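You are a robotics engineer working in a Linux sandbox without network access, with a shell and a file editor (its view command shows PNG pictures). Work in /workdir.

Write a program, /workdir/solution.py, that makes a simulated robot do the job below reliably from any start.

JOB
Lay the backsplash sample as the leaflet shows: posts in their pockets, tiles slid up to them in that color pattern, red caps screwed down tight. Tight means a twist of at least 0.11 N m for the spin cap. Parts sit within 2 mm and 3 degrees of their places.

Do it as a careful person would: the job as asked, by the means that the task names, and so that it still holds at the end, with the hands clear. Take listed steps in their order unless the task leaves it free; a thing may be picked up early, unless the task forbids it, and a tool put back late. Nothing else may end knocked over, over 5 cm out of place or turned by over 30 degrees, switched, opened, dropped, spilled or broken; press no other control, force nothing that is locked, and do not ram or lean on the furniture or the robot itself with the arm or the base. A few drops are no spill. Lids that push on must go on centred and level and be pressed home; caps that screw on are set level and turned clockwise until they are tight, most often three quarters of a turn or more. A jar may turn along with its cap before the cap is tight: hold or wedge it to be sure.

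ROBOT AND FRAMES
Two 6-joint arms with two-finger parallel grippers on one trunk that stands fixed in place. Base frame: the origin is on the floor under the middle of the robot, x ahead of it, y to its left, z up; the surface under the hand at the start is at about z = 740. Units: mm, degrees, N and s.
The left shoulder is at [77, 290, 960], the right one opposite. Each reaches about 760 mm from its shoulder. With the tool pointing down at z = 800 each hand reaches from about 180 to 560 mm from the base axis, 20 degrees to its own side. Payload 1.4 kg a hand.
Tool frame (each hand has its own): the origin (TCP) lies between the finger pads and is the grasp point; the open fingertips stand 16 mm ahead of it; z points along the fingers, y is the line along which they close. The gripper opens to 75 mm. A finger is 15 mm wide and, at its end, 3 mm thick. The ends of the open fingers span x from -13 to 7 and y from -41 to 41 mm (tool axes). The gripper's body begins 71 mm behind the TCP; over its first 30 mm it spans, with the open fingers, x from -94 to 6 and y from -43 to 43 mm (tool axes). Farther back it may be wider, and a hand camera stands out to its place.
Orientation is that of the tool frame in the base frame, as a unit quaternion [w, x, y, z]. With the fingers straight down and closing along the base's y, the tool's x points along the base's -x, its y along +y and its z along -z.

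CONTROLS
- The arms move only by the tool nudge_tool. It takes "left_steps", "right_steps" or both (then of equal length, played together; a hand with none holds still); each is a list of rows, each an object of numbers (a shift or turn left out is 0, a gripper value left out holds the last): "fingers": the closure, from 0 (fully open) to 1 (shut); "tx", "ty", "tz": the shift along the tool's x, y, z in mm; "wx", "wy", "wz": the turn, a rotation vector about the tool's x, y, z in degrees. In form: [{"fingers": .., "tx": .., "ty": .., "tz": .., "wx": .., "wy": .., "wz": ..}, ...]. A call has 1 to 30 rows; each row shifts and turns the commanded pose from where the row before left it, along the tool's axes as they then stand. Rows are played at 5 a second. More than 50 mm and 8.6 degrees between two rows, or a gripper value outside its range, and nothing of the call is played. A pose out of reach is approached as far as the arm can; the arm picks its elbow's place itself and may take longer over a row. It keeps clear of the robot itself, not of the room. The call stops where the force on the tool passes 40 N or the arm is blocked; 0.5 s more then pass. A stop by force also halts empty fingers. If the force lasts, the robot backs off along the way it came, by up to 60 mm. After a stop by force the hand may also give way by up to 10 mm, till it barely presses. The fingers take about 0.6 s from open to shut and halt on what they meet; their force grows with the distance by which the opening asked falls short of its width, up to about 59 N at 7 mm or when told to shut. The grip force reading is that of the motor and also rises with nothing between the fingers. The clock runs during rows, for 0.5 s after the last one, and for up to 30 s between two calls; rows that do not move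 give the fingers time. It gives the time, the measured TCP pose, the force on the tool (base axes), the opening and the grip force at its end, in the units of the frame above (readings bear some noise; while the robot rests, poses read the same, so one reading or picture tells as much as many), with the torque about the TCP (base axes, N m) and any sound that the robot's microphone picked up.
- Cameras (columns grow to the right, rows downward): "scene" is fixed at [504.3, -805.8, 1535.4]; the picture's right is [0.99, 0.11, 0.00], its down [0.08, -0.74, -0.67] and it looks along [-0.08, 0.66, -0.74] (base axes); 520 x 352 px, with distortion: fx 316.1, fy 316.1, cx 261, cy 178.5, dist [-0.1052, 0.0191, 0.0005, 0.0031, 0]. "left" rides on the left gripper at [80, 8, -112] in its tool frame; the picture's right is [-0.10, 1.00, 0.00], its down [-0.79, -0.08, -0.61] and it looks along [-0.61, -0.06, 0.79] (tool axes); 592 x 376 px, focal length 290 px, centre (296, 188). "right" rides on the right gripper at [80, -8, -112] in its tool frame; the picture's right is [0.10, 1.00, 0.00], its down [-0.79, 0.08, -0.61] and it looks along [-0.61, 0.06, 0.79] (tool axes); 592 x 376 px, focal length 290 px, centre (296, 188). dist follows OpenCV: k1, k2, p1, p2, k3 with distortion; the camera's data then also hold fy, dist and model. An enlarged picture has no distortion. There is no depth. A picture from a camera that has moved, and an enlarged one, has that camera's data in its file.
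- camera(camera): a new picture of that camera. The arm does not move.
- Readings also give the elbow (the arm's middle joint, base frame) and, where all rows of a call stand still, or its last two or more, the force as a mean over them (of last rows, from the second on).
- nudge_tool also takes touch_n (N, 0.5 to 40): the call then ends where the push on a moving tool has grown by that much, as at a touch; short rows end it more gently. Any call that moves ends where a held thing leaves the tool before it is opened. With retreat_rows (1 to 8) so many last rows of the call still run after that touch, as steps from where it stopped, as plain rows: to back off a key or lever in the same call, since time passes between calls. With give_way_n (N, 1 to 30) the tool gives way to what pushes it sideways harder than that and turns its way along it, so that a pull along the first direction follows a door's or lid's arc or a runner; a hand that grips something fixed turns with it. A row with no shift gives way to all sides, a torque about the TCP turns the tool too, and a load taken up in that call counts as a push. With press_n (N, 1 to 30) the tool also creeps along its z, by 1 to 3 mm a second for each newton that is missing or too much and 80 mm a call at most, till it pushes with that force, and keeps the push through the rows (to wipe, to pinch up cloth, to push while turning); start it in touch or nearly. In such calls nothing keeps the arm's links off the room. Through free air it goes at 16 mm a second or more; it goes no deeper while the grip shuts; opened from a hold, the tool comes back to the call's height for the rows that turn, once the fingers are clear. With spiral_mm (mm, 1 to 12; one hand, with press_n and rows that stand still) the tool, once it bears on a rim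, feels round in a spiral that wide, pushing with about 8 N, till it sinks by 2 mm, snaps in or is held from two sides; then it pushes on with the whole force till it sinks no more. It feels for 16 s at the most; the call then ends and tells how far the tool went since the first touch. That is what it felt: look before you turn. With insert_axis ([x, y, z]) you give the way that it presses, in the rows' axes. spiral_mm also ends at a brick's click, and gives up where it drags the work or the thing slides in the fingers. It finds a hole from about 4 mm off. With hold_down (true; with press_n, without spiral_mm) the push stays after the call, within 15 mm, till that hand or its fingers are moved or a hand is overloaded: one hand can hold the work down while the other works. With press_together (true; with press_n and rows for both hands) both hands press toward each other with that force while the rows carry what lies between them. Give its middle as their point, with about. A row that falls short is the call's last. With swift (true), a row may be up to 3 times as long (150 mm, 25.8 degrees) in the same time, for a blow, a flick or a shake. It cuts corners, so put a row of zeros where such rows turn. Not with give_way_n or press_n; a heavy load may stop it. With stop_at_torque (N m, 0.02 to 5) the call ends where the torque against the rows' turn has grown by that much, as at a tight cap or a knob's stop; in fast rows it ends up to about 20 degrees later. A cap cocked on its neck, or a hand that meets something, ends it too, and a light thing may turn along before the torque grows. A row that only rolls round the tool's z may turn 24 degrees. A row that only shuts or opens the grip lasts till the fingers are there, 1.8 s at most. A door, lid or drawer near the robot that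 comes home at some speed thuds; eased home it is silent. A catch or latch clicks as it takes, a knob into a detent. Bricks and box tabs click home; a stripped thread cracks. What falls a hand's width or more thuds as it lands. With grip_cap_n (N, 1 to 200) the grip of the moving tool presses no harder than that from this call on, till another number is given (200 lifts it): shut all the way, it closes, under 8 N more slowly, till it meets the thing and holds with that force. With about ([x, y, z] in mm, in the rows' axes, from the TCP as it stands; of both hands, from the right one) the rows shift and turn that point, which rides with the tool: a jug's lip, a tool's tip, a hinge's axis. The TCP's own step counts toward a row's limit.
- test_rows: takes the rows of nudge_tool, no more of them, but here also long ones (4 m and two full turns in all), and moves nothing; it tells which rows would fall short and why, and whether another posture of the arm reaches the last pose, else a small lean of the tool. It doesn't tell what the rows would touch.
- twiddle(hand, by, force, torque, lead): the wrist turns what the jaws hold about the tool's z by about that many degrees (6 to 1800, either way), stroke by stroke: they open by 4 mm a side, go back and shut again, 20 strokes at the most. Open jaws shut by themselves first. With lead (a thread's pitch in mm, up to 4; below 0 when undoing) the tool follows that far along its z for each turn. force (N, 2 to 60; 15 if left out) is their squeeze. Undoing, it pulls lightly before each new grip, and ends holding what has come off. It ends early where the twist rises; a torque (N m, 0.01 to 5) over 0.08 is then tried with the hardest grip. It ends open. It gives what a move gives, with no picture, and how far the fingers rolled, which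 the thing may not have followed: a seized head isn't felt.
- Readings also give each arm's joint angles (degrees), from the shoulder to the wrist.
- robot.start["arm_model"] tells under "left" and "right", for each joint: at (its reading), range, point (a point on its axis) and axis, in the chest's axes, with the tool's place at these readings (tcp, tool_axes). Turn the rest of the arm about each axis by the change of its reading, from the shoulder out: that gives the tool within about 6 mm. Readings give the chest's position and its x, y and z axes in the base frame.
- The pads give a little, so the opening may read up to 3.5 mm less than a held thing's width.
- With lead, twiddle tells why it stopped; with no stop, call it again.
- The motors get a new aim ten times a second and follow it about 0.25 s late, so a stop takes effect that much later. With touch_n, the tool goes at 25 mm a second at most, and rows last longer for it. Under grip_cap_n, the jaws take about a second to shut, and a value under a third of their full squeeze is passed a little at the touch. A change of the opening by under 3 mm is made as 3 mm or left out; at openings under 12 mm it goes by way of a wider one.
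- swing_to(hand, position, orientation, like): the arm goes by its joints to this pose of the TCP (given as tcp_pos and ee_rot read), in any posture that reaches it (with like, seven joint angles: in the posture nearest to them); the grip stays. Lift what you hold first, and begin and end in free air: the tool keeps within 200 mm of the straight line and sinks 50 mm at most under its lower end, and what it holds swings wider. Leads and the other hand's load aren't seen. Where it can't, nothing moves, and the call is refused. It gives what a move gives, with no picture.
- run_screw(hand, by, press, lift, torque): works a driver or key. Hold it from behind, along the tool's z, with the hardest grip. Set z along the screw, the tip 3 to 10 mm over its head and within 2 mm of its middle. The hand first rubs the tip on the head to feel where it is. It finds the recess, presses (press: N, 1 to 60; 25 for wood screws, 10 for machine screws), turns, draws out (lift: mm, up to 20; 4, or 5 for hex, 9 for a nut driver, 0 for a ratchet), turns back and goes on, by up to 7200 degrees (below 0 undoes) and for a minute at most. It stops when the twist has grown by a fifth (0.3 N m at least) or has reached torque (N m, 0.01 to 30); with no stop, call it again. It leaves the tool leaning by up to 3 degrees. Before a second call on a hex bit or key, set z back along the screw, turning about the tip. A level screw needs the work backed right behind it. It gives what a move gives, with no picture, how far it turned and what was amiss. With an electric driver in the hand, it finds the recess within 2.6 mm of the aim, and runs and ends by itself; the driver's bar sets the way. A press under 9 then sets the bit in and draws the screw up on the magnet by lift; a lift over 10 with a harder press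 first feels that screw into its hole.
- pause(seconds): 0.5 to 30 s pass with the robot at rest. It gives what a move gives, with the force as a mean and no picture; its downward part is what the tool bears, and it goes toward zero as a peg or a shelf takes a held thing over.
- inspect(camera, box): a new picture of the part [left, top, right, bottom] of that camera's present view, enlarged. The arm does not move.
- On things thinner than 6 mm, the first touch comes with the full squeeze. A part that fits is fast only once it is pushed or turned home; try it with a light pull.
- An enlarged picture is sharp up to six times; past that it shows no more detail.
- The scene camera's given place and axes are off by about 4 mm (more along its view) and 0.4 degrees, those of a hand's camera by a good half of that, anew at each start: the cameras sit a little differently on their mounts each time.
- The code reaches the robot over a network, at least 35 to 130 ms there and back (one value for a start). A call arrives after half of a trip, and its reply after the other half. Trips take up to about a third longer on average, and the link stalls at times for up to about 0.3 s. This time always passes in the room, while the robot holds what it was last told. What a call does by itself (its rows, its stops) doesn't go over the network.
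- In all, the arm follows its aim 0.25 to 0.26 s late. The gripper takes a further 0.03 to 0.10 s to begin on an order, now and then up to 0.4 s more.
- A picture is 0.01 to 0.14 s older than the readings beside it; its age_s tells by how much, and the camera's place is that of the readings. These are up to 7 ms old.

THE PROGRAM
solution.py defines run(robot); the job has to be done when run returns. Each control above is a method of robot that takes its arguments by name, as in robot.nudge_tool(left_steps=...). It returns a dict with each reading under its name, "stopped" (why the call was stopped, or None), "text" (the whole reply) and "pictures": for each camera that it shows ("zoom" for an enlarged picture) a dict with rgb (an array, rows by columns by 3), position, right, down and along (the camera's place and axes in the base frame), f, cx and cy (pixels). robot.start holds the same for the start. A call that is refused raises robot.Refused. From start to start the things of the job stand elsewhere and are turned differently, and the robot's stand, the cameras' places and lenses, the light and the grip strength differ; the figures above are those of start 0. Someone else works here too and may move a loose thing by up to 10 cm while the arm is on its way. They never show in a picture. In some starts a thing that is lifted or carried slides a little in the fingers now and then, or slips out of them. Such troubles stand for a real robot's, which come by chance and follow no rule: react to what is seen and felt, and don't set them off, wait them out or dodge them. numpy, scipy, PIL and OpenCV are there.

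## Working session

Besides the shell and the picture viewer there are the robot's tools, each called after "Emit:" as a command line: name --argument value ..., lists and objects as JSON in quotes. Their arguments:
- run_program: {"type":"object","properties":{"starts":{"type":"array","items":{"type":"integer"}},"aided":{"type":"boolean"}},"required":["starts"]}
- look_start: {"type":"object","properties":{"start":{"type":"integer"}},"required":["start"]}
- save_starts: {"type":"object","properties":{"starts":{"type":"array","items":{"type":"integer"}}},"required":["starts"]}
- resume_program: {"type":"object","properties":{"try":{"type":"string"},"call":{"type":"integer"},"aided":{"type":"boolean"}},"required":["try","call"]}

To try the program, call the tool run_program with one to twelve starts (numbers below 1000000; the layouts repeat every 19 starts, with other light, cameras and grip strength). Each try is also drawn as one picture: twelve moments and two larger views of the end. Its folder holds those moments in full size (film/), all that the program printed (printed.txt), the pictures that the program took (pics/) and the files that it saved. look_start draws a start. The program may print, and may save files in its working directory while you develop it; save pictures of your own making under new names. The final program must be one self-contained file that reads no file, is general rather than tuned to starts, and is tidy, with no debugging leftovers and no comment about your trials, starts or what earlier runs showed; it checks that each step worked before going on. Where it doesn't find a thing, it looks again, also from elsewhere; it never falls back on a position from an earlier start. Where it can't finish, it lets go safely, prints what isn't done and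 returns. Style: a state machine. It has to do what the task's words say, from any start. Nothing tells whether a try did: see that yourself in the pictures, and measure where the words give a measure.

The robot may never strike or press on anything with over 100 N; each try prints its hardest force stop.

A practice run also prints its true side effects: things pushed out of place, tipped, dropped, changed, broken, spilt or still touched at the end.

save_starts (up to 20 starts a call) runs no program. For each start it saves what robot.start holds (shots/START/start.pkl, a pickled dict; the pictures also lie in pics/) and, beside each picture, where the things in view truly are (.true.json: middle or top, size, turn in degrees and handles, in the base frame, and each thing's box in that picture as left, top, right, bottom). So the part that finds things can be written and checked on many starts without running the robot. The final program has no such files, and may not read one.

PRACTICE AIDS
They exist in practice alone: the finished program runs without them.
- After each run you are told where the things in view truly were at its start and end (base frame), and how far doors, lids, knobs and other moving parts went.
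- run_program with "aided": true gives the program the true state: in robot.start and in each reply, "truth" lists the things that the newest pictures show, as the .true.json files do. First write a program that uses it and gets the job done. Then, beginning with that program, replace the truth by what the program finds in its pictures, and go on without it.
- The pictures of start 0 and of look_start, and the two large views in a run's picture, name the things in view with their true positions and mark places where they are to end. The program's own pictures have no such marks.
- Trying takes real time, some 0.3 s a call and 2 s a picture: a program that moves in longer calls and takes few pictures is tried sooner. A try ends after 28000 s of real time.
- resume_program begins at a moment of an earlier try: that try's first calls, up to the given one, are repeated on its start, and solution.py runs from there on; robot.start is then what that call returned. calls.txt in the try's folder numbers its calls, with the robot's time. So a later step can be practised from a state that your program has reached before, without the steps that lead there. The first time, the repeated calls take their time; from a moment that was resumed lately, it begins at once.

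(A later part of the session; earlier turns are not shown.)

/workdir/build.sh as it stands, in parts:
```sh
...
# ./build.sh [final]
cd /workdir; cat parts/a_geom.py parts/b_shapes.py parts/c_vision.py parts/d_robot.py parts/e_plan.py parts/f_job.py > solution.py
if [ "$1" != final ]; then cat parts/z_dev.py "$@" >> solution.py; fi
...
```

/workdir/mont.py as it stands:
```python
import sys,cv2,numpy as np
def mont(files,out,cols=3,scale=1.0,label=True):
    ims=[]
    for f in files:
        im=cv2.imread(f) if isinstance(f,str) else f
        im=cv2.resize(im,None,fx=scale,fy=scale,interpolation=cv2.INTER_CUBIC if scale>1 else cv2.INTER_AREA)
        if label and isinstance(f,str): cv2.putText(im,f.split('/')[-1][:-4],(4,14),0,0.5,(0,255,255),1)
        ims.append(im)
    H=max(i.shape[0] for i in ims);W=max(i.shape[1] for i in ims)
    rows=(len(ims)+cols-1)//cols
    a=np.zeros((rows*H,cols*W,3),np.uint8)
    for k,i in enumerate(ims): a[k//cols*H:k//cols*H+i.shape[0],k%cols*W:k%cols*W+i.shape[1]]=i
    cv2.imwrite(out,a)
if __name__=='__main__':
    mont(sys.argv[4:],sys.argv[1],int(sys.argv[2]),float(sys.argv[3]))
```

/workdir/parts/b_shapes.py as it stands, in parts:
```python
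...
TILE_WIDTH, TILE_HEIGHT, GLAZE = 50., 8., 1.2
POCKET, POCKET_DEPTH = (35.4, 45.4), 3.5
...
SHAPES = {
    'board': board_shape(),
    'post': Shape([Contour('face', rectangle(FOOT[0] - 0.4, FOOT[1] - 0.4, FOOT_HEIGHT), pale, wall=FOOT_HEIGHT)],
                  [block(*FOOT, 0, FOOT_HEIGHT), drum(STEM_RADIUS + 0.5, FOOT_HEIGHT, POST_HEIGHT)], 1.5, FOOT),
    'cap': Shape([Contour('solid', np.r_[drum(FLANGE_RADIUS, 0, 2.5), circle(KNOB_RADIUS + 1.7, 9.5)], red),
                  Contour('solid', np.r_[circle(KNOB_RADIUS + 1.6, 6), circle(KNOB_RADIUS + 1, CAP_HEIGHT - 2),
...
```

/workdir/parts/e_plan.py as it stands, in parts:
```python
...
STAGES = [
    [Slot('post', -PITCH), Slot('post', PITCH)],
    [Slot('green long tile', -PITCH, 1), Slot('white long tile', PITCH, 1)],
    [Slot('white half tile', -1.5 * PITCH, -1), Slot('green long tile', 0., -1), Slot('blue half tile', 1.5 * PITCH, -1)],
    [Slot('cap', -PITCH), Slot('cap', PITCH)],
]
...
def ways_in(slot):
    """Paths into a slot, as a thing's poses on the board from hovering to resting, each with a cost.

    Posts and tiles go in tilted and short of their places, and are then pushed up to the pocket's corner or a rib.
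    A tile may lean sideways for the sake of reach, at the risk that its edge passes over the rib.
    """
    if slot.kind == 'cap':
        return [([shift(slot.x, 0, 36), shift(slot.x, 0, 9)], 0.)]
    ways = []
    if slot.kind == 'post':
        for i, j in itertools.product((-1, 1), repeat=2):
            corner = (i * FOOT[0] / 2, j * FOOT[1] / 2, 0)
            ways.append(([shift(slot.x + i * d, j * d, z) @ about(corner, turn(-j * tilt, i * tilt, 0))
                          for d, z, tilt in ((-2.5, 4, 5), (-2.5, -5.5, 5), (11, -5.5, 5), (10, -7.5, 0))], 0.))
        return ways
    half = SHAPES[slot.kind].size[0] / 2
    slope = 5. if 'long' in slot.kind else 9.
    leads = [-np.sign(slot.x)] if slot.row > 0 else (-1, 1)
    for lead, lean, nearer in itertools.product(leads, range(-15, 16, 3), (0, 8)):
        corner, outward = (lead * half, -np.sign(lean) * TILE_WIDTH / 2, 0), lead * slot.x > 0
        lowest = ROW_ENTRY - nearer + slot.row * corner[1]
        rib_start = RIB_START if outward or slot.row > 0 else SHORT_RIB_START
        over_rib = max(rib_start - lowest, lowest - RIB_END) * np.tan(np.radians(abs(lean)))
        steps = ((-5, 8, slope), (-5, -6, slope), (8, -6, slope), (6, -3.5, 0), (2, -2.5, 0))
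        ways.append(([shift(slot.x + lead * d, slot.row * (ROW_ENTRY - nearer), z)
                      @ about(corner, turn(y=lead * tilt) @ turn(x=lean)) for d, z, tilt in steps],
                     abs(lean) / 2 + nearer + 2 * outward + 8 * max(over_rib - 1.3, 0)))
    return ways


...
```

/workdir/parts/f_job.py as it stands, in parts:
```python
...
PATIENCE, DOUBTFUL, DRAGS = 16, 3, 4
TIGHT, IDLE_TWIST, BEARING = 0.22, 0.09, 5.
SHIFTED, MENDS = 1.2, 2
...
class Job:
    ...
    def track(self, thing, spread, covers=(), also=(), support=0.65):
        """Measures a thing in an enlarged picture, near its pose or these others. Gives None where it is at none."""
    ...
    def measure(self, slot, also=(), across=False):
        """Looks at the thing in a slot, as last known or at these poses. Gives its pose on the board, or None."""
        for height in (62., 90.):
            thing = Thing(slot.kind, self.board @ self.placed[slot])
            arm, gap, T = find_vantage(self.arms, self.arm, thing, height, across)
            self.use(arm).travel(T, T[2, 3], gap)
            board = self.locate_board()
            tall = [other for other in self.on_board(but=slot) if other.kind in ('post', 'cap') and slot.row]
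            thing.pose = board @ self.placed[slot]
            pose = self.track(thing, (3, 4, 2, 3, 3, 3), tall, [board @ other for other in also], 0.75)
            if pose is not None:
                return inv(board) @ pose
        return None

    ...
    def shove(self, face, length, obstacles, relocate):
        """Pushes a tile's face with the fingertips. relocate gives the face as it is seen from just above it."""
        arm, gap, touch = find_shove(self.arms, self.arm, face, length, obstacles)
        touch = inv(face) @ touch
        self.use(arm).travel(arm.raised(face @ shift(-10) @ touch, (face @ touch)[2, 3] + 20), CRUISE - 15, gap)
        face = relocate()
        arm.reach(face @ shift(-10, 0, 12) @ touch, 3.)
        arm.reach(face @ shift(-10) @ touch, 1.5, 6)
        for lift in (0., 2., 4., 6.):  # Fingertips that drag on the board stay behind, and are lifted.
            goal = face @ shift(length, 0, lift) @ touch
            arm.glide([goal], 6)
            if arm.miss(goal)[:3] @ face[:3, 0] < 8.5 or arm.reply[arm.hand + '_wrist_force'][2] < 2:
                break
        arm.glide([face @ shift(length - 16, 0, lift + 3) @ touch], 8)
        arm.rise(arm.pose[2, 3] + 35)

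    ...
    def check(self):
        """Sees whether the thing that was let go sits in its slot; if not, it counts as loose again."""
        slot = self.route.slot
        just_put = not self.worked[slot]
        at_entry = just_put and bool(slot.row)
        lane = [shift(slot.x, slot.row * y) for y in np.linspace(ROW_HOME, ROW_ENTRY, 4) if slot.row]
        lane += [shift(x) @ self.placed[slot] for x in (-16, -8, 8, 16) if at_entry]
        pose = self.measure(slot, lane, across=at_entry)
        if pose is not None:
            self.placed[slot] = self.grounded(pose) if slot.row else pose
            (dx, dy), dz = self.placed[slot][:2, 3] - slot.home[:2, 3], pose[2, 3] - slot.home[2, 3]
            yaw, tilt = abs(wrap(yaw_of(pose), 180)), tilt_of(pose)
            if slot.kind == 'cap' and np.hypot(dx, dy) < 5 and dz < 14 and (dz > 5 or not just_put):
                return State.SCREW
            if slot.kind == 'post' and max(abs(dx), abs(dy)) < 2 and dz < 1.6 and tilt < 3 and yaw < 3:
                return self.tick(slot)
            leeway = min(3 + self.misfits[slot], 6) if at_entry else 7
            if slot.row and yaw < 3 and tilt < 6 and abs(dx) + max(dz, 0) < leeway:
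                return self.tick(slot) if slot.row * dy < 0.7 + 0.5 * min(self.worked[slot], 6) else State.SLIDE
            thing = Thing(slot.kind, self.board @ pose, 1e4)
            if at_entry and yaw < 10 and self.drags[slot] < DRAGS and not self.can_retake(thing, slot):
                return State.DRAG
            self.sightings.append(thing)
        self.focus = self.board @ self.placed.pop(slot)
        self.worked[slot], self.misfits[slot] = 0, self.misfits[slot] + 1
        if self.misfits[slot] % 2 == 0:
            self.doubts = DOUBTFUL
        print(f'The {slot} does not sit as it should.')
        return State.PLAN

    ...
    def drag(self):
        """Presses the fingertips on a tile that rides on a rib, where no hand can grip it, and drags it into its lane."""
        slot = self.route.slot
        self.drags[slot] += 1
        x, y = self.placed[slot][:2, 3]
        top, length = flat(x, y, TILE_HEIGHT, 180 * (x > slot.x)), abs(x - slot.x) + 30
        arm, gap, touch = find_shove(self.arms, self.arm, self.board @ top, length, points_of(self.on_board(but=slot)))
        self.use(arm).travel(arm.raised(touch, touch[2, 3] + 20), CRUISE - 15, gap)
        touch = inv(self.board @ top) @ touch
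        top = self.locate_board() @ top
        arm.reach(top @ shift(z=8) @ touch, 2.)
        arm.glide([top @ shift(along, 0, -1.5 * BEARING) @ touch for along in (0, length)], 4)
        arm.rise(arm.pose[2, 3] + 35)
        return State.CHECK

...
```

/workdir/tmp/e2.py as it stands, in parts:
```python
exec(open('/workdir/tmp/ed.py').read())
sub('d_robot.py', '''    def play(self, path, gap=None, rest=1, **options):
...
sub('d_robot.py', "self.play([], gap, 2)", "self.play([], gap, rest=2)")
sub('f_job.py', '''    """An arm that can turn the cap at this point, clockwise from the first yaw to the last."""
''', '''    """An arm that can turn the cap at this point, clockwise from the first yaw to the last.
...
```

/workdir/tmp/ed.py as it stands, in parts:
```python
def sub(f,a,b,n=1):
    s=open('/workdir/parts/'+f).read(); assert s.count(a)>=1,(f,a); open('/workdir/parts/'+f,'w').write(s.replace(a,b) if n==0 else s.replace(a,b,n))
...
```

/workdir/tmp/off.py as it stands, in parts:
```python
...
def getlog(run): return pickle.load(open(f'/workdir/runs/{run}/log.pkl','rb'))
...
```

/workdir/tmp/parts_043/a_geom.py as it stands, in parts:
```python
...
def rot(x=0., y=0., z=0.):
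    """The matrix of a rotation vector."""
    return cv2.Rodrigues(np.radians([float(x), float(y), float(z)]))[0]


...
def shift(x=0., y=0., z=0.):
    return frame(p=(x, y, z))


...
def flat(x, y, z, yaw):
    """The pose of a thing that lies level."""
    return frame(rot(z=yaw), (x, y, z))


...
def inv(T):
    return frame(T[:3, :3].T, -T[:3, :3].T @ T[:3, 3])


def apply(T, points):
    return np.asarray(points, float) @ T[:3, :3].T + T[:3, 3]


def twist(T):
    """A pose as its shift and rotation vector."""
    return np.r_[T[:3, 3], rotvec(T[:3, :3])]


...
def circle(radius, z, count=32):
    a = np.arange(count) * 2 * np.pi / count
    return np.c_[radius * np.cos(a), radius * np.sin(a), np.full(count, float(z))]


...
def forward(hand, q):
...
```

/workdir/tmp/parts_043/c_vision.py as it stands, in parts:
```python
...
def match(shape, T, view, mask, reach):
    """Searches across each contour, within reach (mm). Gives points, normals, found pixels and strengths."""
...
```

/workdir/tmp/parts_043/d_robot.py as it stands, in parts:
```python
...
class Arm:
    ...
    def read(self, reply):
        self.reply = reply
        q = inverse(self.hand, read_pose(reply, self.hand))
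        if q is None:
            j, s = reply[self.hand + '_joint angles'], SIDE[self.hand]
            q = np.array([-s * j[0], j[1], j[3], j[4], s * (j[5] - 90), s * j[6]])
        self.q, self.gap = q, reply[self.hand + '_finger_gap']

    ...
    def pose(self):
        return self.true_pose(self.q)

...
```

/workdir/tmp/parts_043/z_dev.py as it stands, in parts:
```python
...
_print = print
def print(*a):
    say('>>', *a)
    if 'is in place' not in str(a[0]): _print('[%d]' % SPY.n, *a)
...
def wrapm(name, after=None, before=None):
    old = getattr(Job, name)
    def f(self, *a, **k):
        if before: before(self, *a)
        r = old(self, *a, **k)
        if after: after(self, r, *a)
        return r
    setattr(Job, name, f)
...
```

Emit:
run_program --starts '[10,4,17]' --aided true

```text
start 10: the program ran to its end; ended at 726 s after 548 calls; force stops 0; side effects: none; picture: runs/046_start10/film.png
truly, at the start (base frame, mm): tile backer board middle [545.0, -120.0, 749.0], turned 91.0 degrees; green long tile middle [600.0, -473.0, 758.0], turned -98.0 degrees; white long tile middle [653.0, 188.0, 758.0], turned -92.0 degrees; green long tile middle [573.0, 191.0, 758.0], turned -92.0 degrees; white half tile middle [521.0, -462.0, 758.0], turned -98.0 degrees; blue half tile middle [441.0, -452.0, 758.0], turned -98.0 degrees; leveling post middle [442.0, 277.0, 764.0], turned 15.0 degrees; leveling post middle [354.0, -421.0, 764.0], turned 127.0 degrees; spin cap middle [506.0, 271.0, 760.0], turned 156.0 degrees; spin cap middle [457.0, -537.0, 760.0], turned -176.0 degrees; right tile board middle [486.0, -458.0, 747.0], turned -98.0 degrees; left tile board middle [538.0, 193.0, 747.0], turned -92.0 degrees
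truly, at the end (base frame, mm): tile backer board middle [545.0, -120.0, 749.0], turned 91.0 degrees; green long tile middle [571.0, -119.0, 758.0], turned 91.0 degrees; white long tile middle [518.0, -44.0, 758.0], turned -89.0 degrees; green long tile middle [521.0, -197.0, 758.0], turned -89.0 degrees; white half tile middle [574.0, -234.0, 758.0], turned 91.0 degrees; blue half tile middle [569.0, -5.0, 758.0], turned 91.0 degrees; leveling post middle [544.0, -44.0, 768.0], turned -89.0 degrees; leveling post middle [547.0, -197.0, 768.0], turned -89.0 degrees; spin cap middle [505.0, 271.0, 760.0], turned 156.0 degrees; spin cap middle [457.0, -537.0, 760.0], turned -176.0 degrees; right tile board middle [486.0, -458.0, 747.0], turned -98.0 degrees; left tile board middle [538.0, 193.0, 747.0], turned -92.0 degrees
[93] The right post does not sit as it should.
[136] The right post does not sit as it should.
[241] CHK rear left green  DRAG [-4.3 20.6  0.  -1.   1.6  3.2] true [-4.8 21.   6.   3. ]
[247]   top drag, miss [ 0.5  8.4 -6.3] [-4.7, -2.2, 1.3]
[252] CHK rear left green  SLIDE [-0.4 21.5  0.  -0.6  1.3  2.6] true [-0.8 22.   6.   3. ]
[321] CHK rear right white SLIDE [-0.8 15.8  0.  -1.7  3.6 -0.7] true [-9.6 19.4  8.   0. ]
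[335] The rear right white long tile does not sit as it should.
[336] CHK rear right white PLAN None true [-6.9  1.4  8.   8. ]
[366] CHK rear right white SLIDE [-0.7 22.1  0.  -0.3  0.1 -0.1] true [-0.5 22.3  4.   0. ]
[407] CHK front right blue SLIDE [ -0.4 -18.9   0.    2.   -0.2   0.7] true [ -0.4 -17.6   4.    0. ]
[454] CHK front left white DRAG [  3.4 -22.    0.   -0.9  -3.3   3. ] true [  3.8 -20.7   6.    3. ]
[461]   top drag, miss [ -3.7 -11.2  -7.3] [4.3, 1.2, 2.3]
[466] CHK front left white SLIDE [ -0.7 -22.9   0.   -0.8   0.1  -0.1] true [ -0.3 -23.6   4.    0. ]
[522] CHK front middle gre DRAG [ -2.  -20.7   0.   -1.    1.5   0.1] true [ -1.8 -19.6   6.    0. ]
[528]   top drag, miss [-4.6  8.7 -6.8] [-3.8, -2.5, 1.9]
[533] CHK front middle gre SLIDE [  0.6 -19.7   0.   -1.    0.   -0. ] true [  1.2 -20.6   4.    0. ]
[547] Not done: left cap, right cap.
front middle g 0.5 0.4 z4.0 y0.0; rear right whi 0.1 -0.7 z4.0 y0.0; rear left gree -0.2 -1.1 z4.0 y0.0; front left whi 0.1 -0.6 z4.0 y0.0; front right bl -0.0 0.4 z4.0 y0.0; right post -0.4 -0.3 z14.0 y0.0; left post -0.6 -0.7 z14.0 y0.0; right cap 315.2 33.2 z6.0 ; left cap -339.0 95.3 z6.0 
standoffs

start 4: the program ran to its end; ended at 653 s after 473 calls; force stops 0; side effects: none; picture: runs/046_start4/film.png
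truly, at the start (base frame, mm): tile backer board middle [534.0, -80.0, 749.0], turned -80.0 degrees; green long tile middle [610.0, -395.0, 758.0], turned -90.0 degrees; white long tile middle [610.0, 242.0, 758.0], turned -99.0 degrees; green long tile middle [531.0, 255.0, 758.0], turned -99.0 degrees; white half tile middle [530.0, -395.0, 758.0], turned -90.0 degrees; blue half tile middle [450.0, -395.0, 758.0], turned -90.0 degrees; leveling post middle [402.0, 180.0, 762.0], turned 149.0 degrees; leveling post middle [501.0, -491.0, 762.0], turned 49.0 degrees; spin cap middle [334.0, 198.0, 759.0], turned -14.0 degrees; spin cap middle [333.0, -479.0, 758.0], turned 137.0 degrees; left tile board middle [496.0, 261.0, 747.0], turned -99.0 degrees; right tile board middle [495.0, -395.0, 747.0], turned -90.0 degrees
truly, at the end (base frame, mm): tile backer board middle [534.0, -80.0, 749.0], turned -80.0 degrees; green long tile middle [508.0, -85.0, 758.0], turned -80.0 degrees; white long tile middle [573.0, -150.0, 758.0], turned -80.0 degrees; green long tile middle [546.0, 0.0, 758.0], turned 100.0 degrees; white half tile middle [489.0, 29.0, 758.0], turned 100.0 degrees; blue half tile middle [528.0, -197.0, 758.0], turned 100.0 degrees; leveling post middle [521.0, -4.0, 768.0], turned 100.0 degrees; leveling post middle [547.0, -156.0, 768.0], turned 100.0 degrees; spin cap middle [334.0, 198.0, 759.0], turned -14.0 degrees; spin cap middle [333.0, -479.0, 758.0], turned 137.0 degrees; right tile board middle [495.0, -395.0, 747.0], turned -90.0 degrees; left tile board middle [496.0, 261.0, 747.0], turned -99.0 degrees
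[160] CHK rear left green  DRAG [ 5.1 23.7  0.   2.  -2.  -0.8] true [ 5.7 21.6  6.   0. ]
[167]   top drag, miss [-4.8 10.2 -7. ] [3.1, -2.8, 0.2]
[172] CHK rear left green  SLIDE [-1.  21.6  0.   1.7  0.3  0.5] true [-1.1 23.8  4.   0. ]
[252] Setback in PUT: the right hand stays 7 mm from its aim.
[277] CHK rear right white SLIDE [-0.5 18.9  0.   0.1 -0.2 -0.2] true [-0.3 19.1  4.   0. ]
[320] CHK front right blue DRAG [  4.7 -23.3   0.    2.   -3.2   4.1] true [  4.4 -24.    6.    4. ]
[326]   top drag, miss [-0.9  1.3 -4.8] [-5.3, -3.0, 2.1]
[331] CHK front right blue SLIDE [  0.5 -25.1   0.   -3.5   0.5   0.8] true [ -0.8 -25.1   4.    1. ]
[379] CHK front left white DRAG [  6.9 -20.1   0.    0.3  -3.1  -2.9] true [  5.6 -21.4   6.   -3. ]
[385]   top drag, miss [-4.1 10.3 -5.9] [-2.9, -4.5, 1.9]
[390] CHK front left white SLIDE [  0.6 -17.3   0.    2.5  -0.6  -0.6] true [ -1.5 -16.1   4.    0. ]
[445] CHK front middle gre DRAG [  2.1 -20.4   0.    0.8  -1.4   0.3] true [  1.7 -21.6   6.    0. ]
[451]   top drag, miss [-1.4 15.  -4.8] [-3.1, -4.3, 2.1]
[456] CHK front middle gre SLIDE [ -0.5 -21.5   0.    0.9   0.1   0. ] true [ -1.3 -21.1   4.    0. ]
[472] Not done: left cap, right cap.
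front middle g 0.4 -0.1 z4.0 y0.0; rear right whi -0.7 -0.1 z4.0 y0.0; rear left gree -0.3 -0.7 z4.0 y0.0; front left whi -0.6 1.0 z4.0 y0.0; front right bl -0.4 0.2 z4.0 y0.0; left post -0.7 0.4 z14.0 y0.0; right post 0.7 -0.4 z14.0 y0.0; left cap -232.1 -148.7 z5.0 ; right cap 281.6 -267.2 z4.0 
standoffs

start 17: the program ran to its end; ended at 695 s after 493 calls; force stops 0; side effects: none; picture: runs/046_start17/film.png
truly, at the start (base frame, mm): tile backer board middle [531.0, -49.0, 749.0], turned -99.0 degrees; green long tile middle [617.0, -400.0, 758.0], turned -99.0 degrees; white long tile middle [610.0, 255.0, 758.0], turned -90.0 degrees; green long tile middle [530.0, 255.0, 758.0], turned -90.0 degrees; white half tile middle [538.0, -387.0, 758.0], turned -99.0 degrees; blue half tile middle [459.0, -374.0, 758.0], turned -99.0 degrees; leveling post middle [456.0, 249.0, 764.0], turned -62.0 degrees; leveling post middle [391.0, -466.0, 761.0], turned -122.0 degrees; spin cap middle [361.0, 353.0, 758.0], turned 77.0 degrees; spin cap middle [431.0, -295.0, 760.0], turned 67.0 degrees; right tile board middle [504.0, -381.0, 747.0], turned -99.0 degrees; left tile board middle [495.0, 255.0, 747.0], turned -90.0 degrees
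truly, at the end (base frame, mm): tile backer board middle [531.0, -49.0, 749.0], turned -99.0 degrees; green long tile middle [505.0, -45.0, 758.0], turned 81.0 degrees; white long tile middle [545.0, -128.0, 758.0], turned 81.0 degrees; green long tile middle [568.0, 23.0, 758.0], turned -99.0 degrees; white half tile middle [523.0, 69.0, 758.0], turned 81.0 degrees; blue half tile middle [488.0, -158.0, 758.0], turned 81.0 degrees; leveling post middle [543.0, 28.0, 768.0], turned -99.0 degrees; leveling post middle [520.0, -125.0, 768.0], turned 81.0 degrees; spin cap middle [361.0, 353.0, 758.0], turned 77.0 degrees; spin cap middle [431.0, -295.0, 760.0], turned 67.0 degrees; right tile board middle [503.0, -381.0, 747.0], turned -99.0 degrees; left tile board middle [495.0, 255.0, 747.0], turned -90.0 degrees
[151] CHK rear left green  DRAG [ 6.8 22.2  0.   1.2 -1.6 -0.3] true [ 6.2 20.2  6.   0. ]
[157]   top drag, miss [-3.9  9.3 -8.4] [3.8, -3.2, 0.5]
[162] CHK rear left green  SLIDE [-0.3 23.1  0.   1.4  0.   0. ] true [-1.4 24.   4.   0. ]
[240] CHK rear right white SLIDE [-0.2 19.4  0.   0.2 -0.1 -0.2] true [-0.7 20.   4.   0. ]
[282] CHK front right blue DRAG [  5.6 -21.    0.    1.5  -3.1  -2.9] true [  5.4 -21.4   6.   -2. ]
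[288]   top drag, miss [ 2.6 11.2 -5.7] [-4.6, -3.2, 3.1]
[293] CHK front right blue SLIDE [  0.2 -20.4   0.    1.8  -0.4  -0.2] true [ -0.  -19.2   4.    0. ]
[355] Setback in PUT: the left arm was stopped: stopped in row 6 (left hand): the held thing left the tool; the commanded pose is now the measured one.
[356] The white half tile has left the hand.
[413] CHK front left white SLIDE [ -0.2 -21.3   0.    1.   -0.   -0.4] true [ -0.2 -22.2   4.    0. ]
[477] CHK front middle gre SLIDE [  0.4 -21.5   0.    1.1  -0.2   0. ] true [  0.4 -21.1   4.    1. ]
[492] Not done: left cap, right cap.
front middle g 0.1 0.1 z4.0 y0.0; rear right whi -0.6 -0.2 z4.0 y0.0; rear left gree -0.5 -1.1 z4.0 y0.0; front left whi -0.7 0.0 z4.0 y0.0; front right bl -0.2 1.0 z4.0 y0.0; left post -1.5 -0.2 z14.0 y0.0; right post 0.4 1.0 z14.0 y0.0; left cap -294.1 -230.8 z4.0 ; right cap 182.2 -60.3 z6.0 
standoffs
```

```bash
cd /workdir/tmp; cat > t107.py <<'E'
import re,glob,numpy as np
np.set_printoptions(precision=1,suppress=True,linewidth=200)
R={0:[],1:[]}
for f in sorted(glob.glob('../runs/0[34]*/log.txt')+glob.glob('../runs/02[5-9]*/log.txt')):
    if '/040' in f or '/041' in f: continue
    T=open(f).read().split('\n')
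    for i,t in enumerate(T):
        m=re.search(r'MEASURE (.* tile) \[(.*)\]',t)
        if not m: continue
        v=np.float64(m[2].split());L=150 if 'long' in m[1] else 74
        rise=L*abs(np.sin(np.radians(v[4])))
        nxt=T[i+1][T[i+1].index(']')+1:][:60]
        if 'STANDOFF' in nxt or 'board' in nxt: continue
        e=int(abs(v[1])>10);bad='does not sit' in nxt or 'DRAG' in nxt
        R[e].append((rise,bad,f.split('/')[2],t[:12],m[1],v,nxt))
for e in R:
    ok=np.array([r[0] for r in R[e] if not r[1]]);print('entry',e,len(ok),np.percentile(ok,[50,90,97,99,100]))
    for r in R[e]:
        if (r[0]>2 and not r[1]) or (r[1] and r[0]<3): print('  %.1f'%r[0],*r[1:])
E
python3 t107.py | cut -c1-200
```

```text
entry 0 476 [0.5 1.3 1.8 2.6 3.2]
  2.1 False 025_start60 [302 415s]   front right blue half tile [ 0.8  0.2 -1.7 -0.4  1.6 -0.1]  >> The front right blue half tile is in place.
  2.6 False 026_start91 [235 318s]   front right blue half tile [ 0.8  0.4 -2.1  0.8 -2.   0.5]  >> The front right blue half tile is in place.
  2.8 False 026_start92 [259 356s]   front right blue half tile [-0.6  0.6 -0.9 -0.1 -2.2  0.1]  >> The front right blue half tile is in place.
  2.3 False 026_start94 [295 406s]   front right blue half tile [-0.7  0.4 -1.3  0.3 -1.8  0.1]  >> The front right blue half tile is in place.
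  3.1 False 027_start113 [306 416s]   front right blue half tile [-0.6  0.4 -1.   0.3 -2.4  0.2]  >> The front right blue half tile is in place.
  2.2 False 030_start116 [269 367s]   front right blue half tile [ 0.4  0.2 -1.3 -0.2  1.7 -0.1]  >> The front right blue half tile is in place.
  2.4 False 030_start116 [368 511s]   front middle green long tile [ 1.3 -0.7 -1.8  2.2 -0.9  0.5]  >> The front middle green long tile is in place.
  3.1 False 031_start143 [179 259s]   rear left green long tile [ 1.3 -0.9 -2.9 -0.8 -1.2 -0. ]  >> The rear left green long tile is in place.
  2.7 False 031_start149 [228 308s]   front right blue half tile [ 2.1  0.6 -0.9 -0.3  2.1 -0.1]  >> The front right blue half tile is in place.
  2.6 False 034_start181 [376 565s]   front middle green long tile [ 1.  -0.6 -2.1  1.3 -1.   0.7]  >> The front middle green long tile is in place.
  2.6 False 036_start200 [390 543s]   front middle green long tile [ 1.1 -0.6 -2.4  0.6 -1.   0.8]  >> The front middle green long tile is in place.
  3.2 False 039_start208 [305 460s]   front right blue half tile [-0.2  0.1 -1.5  0.5 -2.5  0.2]  >> The front right blue half tile is in place.
  2.2 False 039_start212 [273 363s]   front right blue half tile [ 0.5  0.3 -1.   0.   1.7  0. ]  >> The front right blue half tile is in place.
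entry 1 458 [0.3 0.8 1.2 1.7 9.4]
  4.1 False 045_start10 [444 575s]   front left white half tile [  2.1 -22.3   0.8  -0.7  -3.2  -2.2]  >> CHK front left white SLIDE [  2.1 -23.2   0.   -0.7  -3.
  2.9 True 045_start17 [164 229s]   rear left green long tile [ 5.6 22.   0.5  1.9 -1.1  3.8]  >> CHK rear left green  DRAG [ 5.6 22.9  0.   1.9 -1.1  3.8
  2.6 True 045_start17 [176 243s]   rear left green long tile [ 4.7 23.4  0.3  1.9 -1.   4. ]  >> CHK rear left green  DRAG [ 4.7 24.   0.   1.9 -1.   4. 
  2.6 True 045_start17 [187 255s]   rear left green long tile [ 4.3 24.2  0.2  1.9 -1.   3.9]  >> The rear left green long tile does not sit as it should.
  3.9 False 045_start17 [304 418s]   rear right white long tile [ 1.6 23.6  1.4  0.3 -1.5  2.9]  >> CHK rear right white SLIDE [ 1.5 25.1  0.   0.3 -1.5  2.
  3.4 False 046_start10 [251 316s]   rear left green long tile [-0.5 22.   1.  -0.6  1.3  2.6]  >> CHK rear left green  SLIDE [-0.4 21.5  0.  -0.6  1.3  2.
  9.4 False 046_start10 [320 405s]   rear right white long tile [-0.8 15.9  0.1 -1.7  3.6 -0.7]  >> CHK rear right white SLIDE [-0.8 15.8  0.  -1.7  3.6 -0.
```

```bash
cd /workdir; python3 - <<'E'
exec(open('/workdir/tmp/ed.py').read())
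sub('f_job.py','''            leeway = min(3 + self.misfits[slot], 6) if at_entry else 7
            if slot.row and yaw < 3 and tilt < 6 and abs(dx) + max(dz, 0) < leeway:
''','''            leeway = min(3 + self.misfits[slot] + self.drags[slot], 6) if at_entry else 7
            end_raised = abs(pose[2, 0]) * SHAPES[slot.kind].size[0] - 1
            if slot.row and yaw < 3 and tilt < 6 and abs(dx) + max(dz, end_raised, 0) < leeway:
''')
sub('f_job.py','''        top, length = flat(x, y, TILE_HEIGHT, 180 * (x > slot.x)), abs(x - slot.x) + 30
''','''        top, length = flat(x, y, TILE_HEIGHT, 180 * (x > slot.x)), abs(x - slot.x) + DRAG_LAG
''')
sub('f_job.py',"TIGHT, IDLE_TWIST, BEARING = 0.22, 0.09, 5.","TIGHT, IDLE_TWIST, BEARING, DRAG_LAG = 0.22, 0.09, 5., 30.")
E
for r in 044_start219 045_start10 046_start10; do echo == $r; grep -n -B14 'post does not sit' runs/$r/log.txt | cut -c1-170; done; grep -l "post does not sit" runs/0[34]*/printed.txt | while read f; do d=$(dirname $f); s=${d##*start}; echo $d layout $((s%19)) $(grep -c "post does not sit" $f); done
```

```text
== 044_start219
26-[69 96s]  track post [-2.8 -6.2  9.1  0.3  0.   5.4] s0.67 l76 s0.89 l100 s0.81 l92
27-[70 96s]  board [0.1 0.  0.  0.1 0.1 0.1] s1.00 l796
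28-[76 101s]  track post [ 5.5  3.7 -5.7 -1.7 -0.8 -1.2] s1.00 l112 s1.00 l112 s1.00 l112
29-[77 101s]  board [ 1.3 -1.2 -0.5  0.1 -0.   0.2] s0.98 l740
30-[84 108s]  track post [ 0.3  0.4 -0.4  0.3 -0.3  0.1] s1.00 l112 s1.00 l112 s1.00 l112
31-[85 108s]  board [-0.4  0.1  1.1 -0.1  0.   0. ] s0.98 l756
32-[92 114s]  track post [ 0.   0.1 -0.1  0.1 -0.1 -0. ] s1.00 l112 s1.00 l112 s1.00 l112
33-[93 114s]  board [-0.6  0.5  0.9 -0.1  0.  -0.1] s0.98 l776
34-[98 118s]  track post [-0.   0.  -0.   0.1  0.   0. ] s1.00 l112 s1.00 l112 s1.00 l112
35-[99 118s]  board [-0.3  0.1  1.1 -0.   0.1 -0.1] s0.99 l772
36-[106 129s] CHECK left
37-[109 132s]  board [-0.9  0.6  0.2  0.2  0.1 -0.2] s1.00 l648
38-[110 132s]  track post [ 4.5 -0.2  3.   4.  -9.8  1.4] s0.75 l94 s0.99 l124 s0.99 l124
39-[110 132s]  MEASURE right post [ 4.5 -0.2  3.   4.  -9.8  1.4]
40:[110 132s] >> The right post does not sit as it should.
== 045_start10
20-[56 84s]  track post [-0.1  0.4  0.3 -0.7  0.2 -0.2] s1.00 l126 s1.00 l126 s1.00 l126
21-[60 90s] PUT left
22-[63 97s]  track post [-1.8 -2.4  3.  -2.2 -0.7 -1.7] s0.78 l88 s0.76 l84 s0.76 l84
23-[64 97s]  board [ 0.  -0.2 -0.2  0.2  0.2 -0.1] s0.99 l772
24-[67 100s]  track post [ 2.3  2.6 -2.4  1.   1.2  0.8] s0.99 l112 s0.99 l112 s0.99 l112
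25-[68 100s]  board [-0.2 -0.2  0.3  0.1  0.2  0. ] s0.96 l708
26-[71 102s]  track post [ 0.1  0.2 -0.2  0.2 -0.1  0.1] s0.97 l111 s0.97 l111 s0.97 l111
27-[72 102s]  board [ 1.6 -1.6  0.9  0.1  0.2  0.2] s0.94 l728
28-[76 106s]  track post [ 0.   0.1 -0.   0.1 -0.   0. ] s1.00 l114 s1.00 l114 s1.00 l114
29-[77 106s]  board [ 1.2 -1.3  0.7 -0.   0.1  0.1] s0.94 l728
30-[81 114s] CHECK left
31-[84 117s]  board [-1.3  1.1  0.   0.1  0.2 -0.3] s0.98 l684
32-[85 117s]  track post [ 1.4  0.2  1.9  2.2 -0.6  1.8] s0.75 l94 s0.71 l90 s0.75 l96
33-[85 117s]  MEASURE right post [ 1.4  0.2  1.9  2.2 -0.6  1.8]
34:[85 117s] >> The right post does not sit as it should.
== 046_start10
22-[62 96s]  track post [-1.  -3.4  3.6 -1.3 -0.6 -0.3] s0.71 l81 s0.72 l82 s0.73 l82
23-[63 96s]  board [ 0.1 -0.2 -0.2  0.2  0.2 -0. ] s0.99 l772
24-[66 99s]  track post [ 2.5  2.4 -2.6  0.2  0.9  0.4] s0.99 l112 s0.99 l112 s0.99 l112
25-[67 99s]  board [-0.1 -0.2  0.3  0.1  0.1  0. ] s0.98 l700
26-[72 104s]  track post [ 0.1  0.2 -0.2  0.1 -0.   0.1] s1.00 l116 s1.00 l116 s1.00 l116
27-[73 104s]  board [ 1.  -1.1  0.1  0.1  0.1  0.1] s0.95 l744
28-[78 108s]  track post [ 0.   0.1 -0.1  0.1 -0.   0. ] s1.00 l116 s1.00 l116 s1.00 l116
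29-[79 108s]  board [ 1.3 -1.5  1.   0.   0.1  0.2] s0.94 l724
30-[83 112s]  track post [ 0.  0. -0.  0.  0.  0.] s0.95 l110 s0.95 l110 s0.95 l110
31-[84 112s]  board [ 0.6 -0.2 -0.4  0.1  0.1  0. ] s0.97 l696
32-[89 121s] CHECK left
33-[92 124s]  board [-1.4  0.8  0.5  0.1  0.3 -0.3] s0.96 l656
34-[93 124s]  track post [ 1.3  0.2  1.8  2.1 -0.6  2.1] s0.75 l94 s0.71 l90 s0.74 l94
35-[93 124s]  MEASURE right post [ 1.3  0.2  1.8  2.1 -0.6  2.1]
36:[93 124s] >> The right post does not sit as it should.
--
41-[105 142s]  track post [ 1.1  0.1 -0.9 -0.1 -0.3  0. ] s1.00 l129 s1.00 l129 s1.00 l129
42-[110 150s] PUT right
43-[113 152s]  track post [-0.4 -0.7  0.3  1.4 -0.2  1.1] s1.00 l118 s1.00 l118 s1.00 l118
44-[114 152s]  board [ 0.5  0.6 -0.1  0.2 -0.4  0. ] s0.99 l556
45-[117 155s]  track post [-0.   0.1 -0.1  0.2  0.  -0.2] s1.00 l118 s1.00 l118 s1.00 l118
46-[118 155s]  board [-0.6  0.   0.2  0.1 -0.3 -0.1] s0.99 l596
47-[124 161s]  track post [-0. -0.  0. -0.  0.  0.] s1.00 l118 s1.00 l118 s1.00 l118
48-[125 161s]  board [-0.3 -0.4  1.3  0.  -0.2  0. ] s0.99 l612
49-[127 162s]  track post [-0. -0. -0. -0.  0.  0.] s1.00 l118 s1.00 l118 s1.00 l118
50-[128 162s]  board [ 0.1 -0.1  0.6 -0.  -0.3 -0. ] s0.99 l596
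51-[132 171s] CHECK right
52-[135 173s]  board [ 1.7  0.   0.6 -0.  -0.3  0.2] s0.95 l568
53-[136 173s]  track post [ 1.6 -1.7  5.2 -0.  -0.1  1.6] s0.74 l94 s1.00 l129 s1.00 l129
54-[136 173s]  MEASURE right post [ 1.6 -1.7  5.2 -0.  -0.1  1.6]
55:[136 173s] >> The right post does not sit as it should.
runs/033_start172 layout 1 1
runs/034_start175 layout 4 1
runs/034_start181 layout 10 1
runs/034_start194 layout 4 1
runs/035_start201 layout 11 1
runs/036_start200 layout 10 1
runs/039_start172 layout 1 1
runs/040_start10 layout 10 1
runs/040_start198 layout 8 2
runs/042_start10 layout 10 1
runs/043_start219 layout 10 1
runs/043_start223 layout 14 1
runs/044_start219 layout 10 1
runs/045_start10 layout 10 1
runs/046_start10 layout 10 2
```

```bash
cd /workdir/tmp; cat > t108.py <<'E'
from off import *
import re
rows=[];S=[]
for f in sorted(glob.glob('../runs/03[3-9]*/log.txt')+glob.glob('../runs/04[2-6]*/log.txt')):
    run=f.split('/')[2];T=open(f).read().split('\n')
    try: L=getlog(run)
    except Exception: continue
    M={m['n']:m for m in L['moves']};log={l['n']:l for l in L['log']}
    bl=next((t for t in T if '] board [' in t),None)
    if not bl: continue
    yaw=float(re.search(r'\] (-?[\d.]+) \[',bl[bl.index('board'):])[1]);R=rot(z=yaw)
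    for i,t in enumerate(T):
        m=re.search(r'MEASURE (.* post) \[(.*)\]',t)
        if not m: continue
        j=max(k for k in range(i) if ' CHECK' in T[k]);n=int(re.match(r'\[(\d+)',T[j])[1])
        mv=M.get(n-3)
        if mv is None or mv['goal'] is None: continue
        h=mv['hand'];P0,P1,G=[apply(forward(h,mv[k]),(0,0,31)) for k in('q0','q','goal')]
        bad='does not sit' in T[i+1]
        sup=max(np.float64(re.findall(r' s([\d.]+)',T[i-1])))
        S.append((bad,sup))
        rows.append((bad,run,h,m[1],R.T@(G-P0),R.T@(P1-P0),np.float64(m[2].split()),sup,mv['q'][2],log[n-3]['r'][h+'_wrist_force']))
for r in rows:
    if r[0] or r[1].endswith(('t10','181','200','219')) or r[7]<0.88: print(*r[:8],'el %.0f'%r[8],r[9])
print(np.percentile([s for b,s in S if not b],[0,1,3,10,50]),len(S))
A=np.array([np.r_[r[4]*np.r_[np.sign(r[4][:2]),1],r[5]*np.r_[np.sign(r[4][:2]),1]] for r in rows if not r[0]]);print(np.percentile(A,[5,50,95],axis=0))
E
python3 t108.py | cut -c1-210
```

```text
True 034_start175 left left post [-13.45 -12.72 -15.64] [-6.99 -5.54 -6.7 ] [-1.1 -1.6  3.5 -5.2  6.3  0. ] 1.0 el 50 [-4.5, 2.4, 1.4]
False 034_start181 right left post [-12.39  11.02 -14.14] [-5.51  3.28 -9.14] [-0.5  0.5  0.2  0.2  0.5  0.3] 1.0 el 62 [-5.4, 0.0, 0.4]
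True 034_start181 left right post [ 12.37   9.97 -16.56] [ 5.54  6.35 -8.1 ] [ 1.8  4.   3.8 -0.7  0.6  0. ] 1.0 el 53 [-5.2, 3.5, 1.7]
False 034_start181 right right post [-12.52  11.58 -16.49] [ -3.1    4.35 -10.46] [-0.4  0.2 -0.1 -0.2  0.2 -0.1] 1.0 el 60 [-4.7, -3.0, -0.9]
True 034_start194 right right post [-14.58 -12.8  -14.75] [-5.9  -4.38 -9.19] [ 1.4 -1.7  2.6 -1.4  0.4 -0.2] 1.0 el 61 [-2.7, -2.5, 1.2]
False 036_start200 right left post [-12.89  12.46 -14.92] [-4.9   4.03 -8.88] [-0.6  0.5 -0.1  0.2  0.5  0.1] 1.0 el 64 [-3.0, -1.1, 1.0]
True 036_start200 left right post [ 11.67  11.61 -18.05] [ 4.65  6.1  -8.45] [ 1.3  1.3  3.3  4.4 -5.8  0.3] 1.0 el 53 [-4.3, 4.0, 0.6]
False 036_start200 right right post [-13.34  12.83 -17.48] [ -3.85   5.91 -10.17] [-0.4  0.2 -0.2 -0.1 -0.1  0.1] 1.0 el 64 [-2.8, -2.2, 0.1]
True 039_start172 left left post [-12.35 -12.67 -12.03] [-4.88 -3.23 -3.07] [-0.5 -0.9  2.9 -4.7 -0.1  0.2] 1.0 el 60 [-1.9, 2.8, 4.4]
False 042_start10 right left post [-12.46  12.88 -15.27] [ -5.     4.78 -10.5 ] [-0.3  0.6  0.   0.2  0.5  0.1] 1.0 el 63 [-2.9, -0.3, 2.3]
True 042_start10 left right post [ 10.81  12.13 -18.75] [ 4.01  6.1  -8.47] [ 2.   2.2  3.7 -0.7  0.6  0. ] 1.0 el 53 [-3.7, 4.4, 1.4]
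False 042_start10 right right post [-12.54  14.69 -16.33] [ -4.57   6.4  -10.04] [-0.1 -0.4 -0.3 -0.1  0.5 -0.5] 1.0 el 62 [-3.9, -2.8, 1.1]
False 044_start219 right left post [-12.43  12.23 -14.34] [-3.77  4.28 -8.94] [-0.6  0.3  0.1 -0.   0.6  0.2] 1.0 el 62 [-4.5, -0.1, 1.6]
True 044_start219 left right post [ 12.98  11.   -17.11] [ 7.52  6.51 -5.41] [ 4.5 -0.2  3.   4.  -9.8  1.4] 0.99 el 52 [-5.4, 3.6, 1.9]
False 044_start219 right right post [-13.92  13.5  -17.19] [ -5.85   4.51 -10.88] [-0.3  0.1 -0.5 -0.1  0.2 -0.1] 0.99 el 41 [-7.6, -3.3, 1.2]
False 045_start10 right left post [-12.44  12.77 -13.34] [-4.7   4.2  -8.38] [-0.3  0.5  0.2  0.1  0.7  0.3] 1.0 el 63 [-4.5, -1.7, 1.2]
True 045_start10 left right post [ 12.77  10.19 -16.85] [ 4.32  5.78 -7.3 ] [ 1.4  0.2  1.9  2.2 -0.6  1.8] 0.75 el 54 [-4.9, 1.5, 0.8]
False 045_start10 right right post [-13.9  -13.87 -11.97] [-4.6  -3.66 -3.76] [-0.5 -0.1  0.2  0.   0.2  0.3] 1.0 el 59 [1.2, 2.0, 4.1]
False 046_start10 right left post [-11.85  11.78 -14.3 ] [-5.09  3.19 -8.58] [-0.3  0.5  0.1  0.3  0.7  0.1] 1.0 el 62 [-5.0, -0.7, 1.9]
True 046_start10 left right post [ 12.35  11.29 -17.78] [ 3.98  5.85 -6.94] [ 1.3  0.2  1.8  2.1 -0.6  2.1] 0.75 el 52 [-1.3, 0.2, 1.1]
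True 046_start10 right right post [-12.22 -12.3  -13.19] [-1.74 -4.39 -4.03] [ 1.6 -1.7  5.2 -0.  -0.1  1.6] 1.0 el 57 [1.3, 3.4, 2.5]
False 046_start10 right right post [-12.68  12.65 -16.56] [ -5.04   4.74 -10.8 ] [-0.4  0.3 -0.1  0.   0.1 -0.1] 1.0 el 60 [-4.7, -2.2, 0.5]
[0.96 0.96 0.98 0.99 1.  ] 80
[[ 11.62  11.05 -17.35   2.87   3.23 -10.78]
 [ 12.8   12.46 -14.87   4.74   4.38  -9.11]
 [ 13.97  14.45 -13.13   7.12   6.05  -7.16]]
```

```bash
cd /workdir; python3 - <<'E'
exec(open('/workdir/tmp/ed.py').read())
sub('e_plan.py',"((-2.5, 4, 5), (-2.5, -5.5, 5), (11, -5.5, 5), (10, -7.5, 0))","((-4, 4, 5), (-4, -8, 5), (11, -6.5, 5), (10, -7.5, 0))")
sub('f_job.py',"""            pose = self.track(thing, (3, 4, 2, 3, 3, 3), tall, [board @ other for other in also], 0.75)
""","""            support = 0.88 if slot.kind == 'post' else 0.75
            pose = self.track(thing, (3, 4, 2, 3, 3, 3), tall, [board @ other for other in also], support)
""")
sub('f_job.py',"""        pose = self.measure(slot, lane, across=at_entry)
""","""        on_rim = [shift(*point) @ slot.home for point in circle(3.5, POCKET_DEPTH, 8) if slot.kind == 'post']
        pose = self.measure(slot, lane + on_rim, across=at_entry)
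""")
E
cat > exp/posts.py <<'E'


# experiment: posts only
del STAGES[1:]
wrapm('measure', lambda j, r, slot, *e: _print(' ', slot, j.arm.hand, None if r is None else twist(inv(slot.home) @ r)))
report = lambda truth: None
E
./build.sh exp/posts.py
```

```text
(no output)
```

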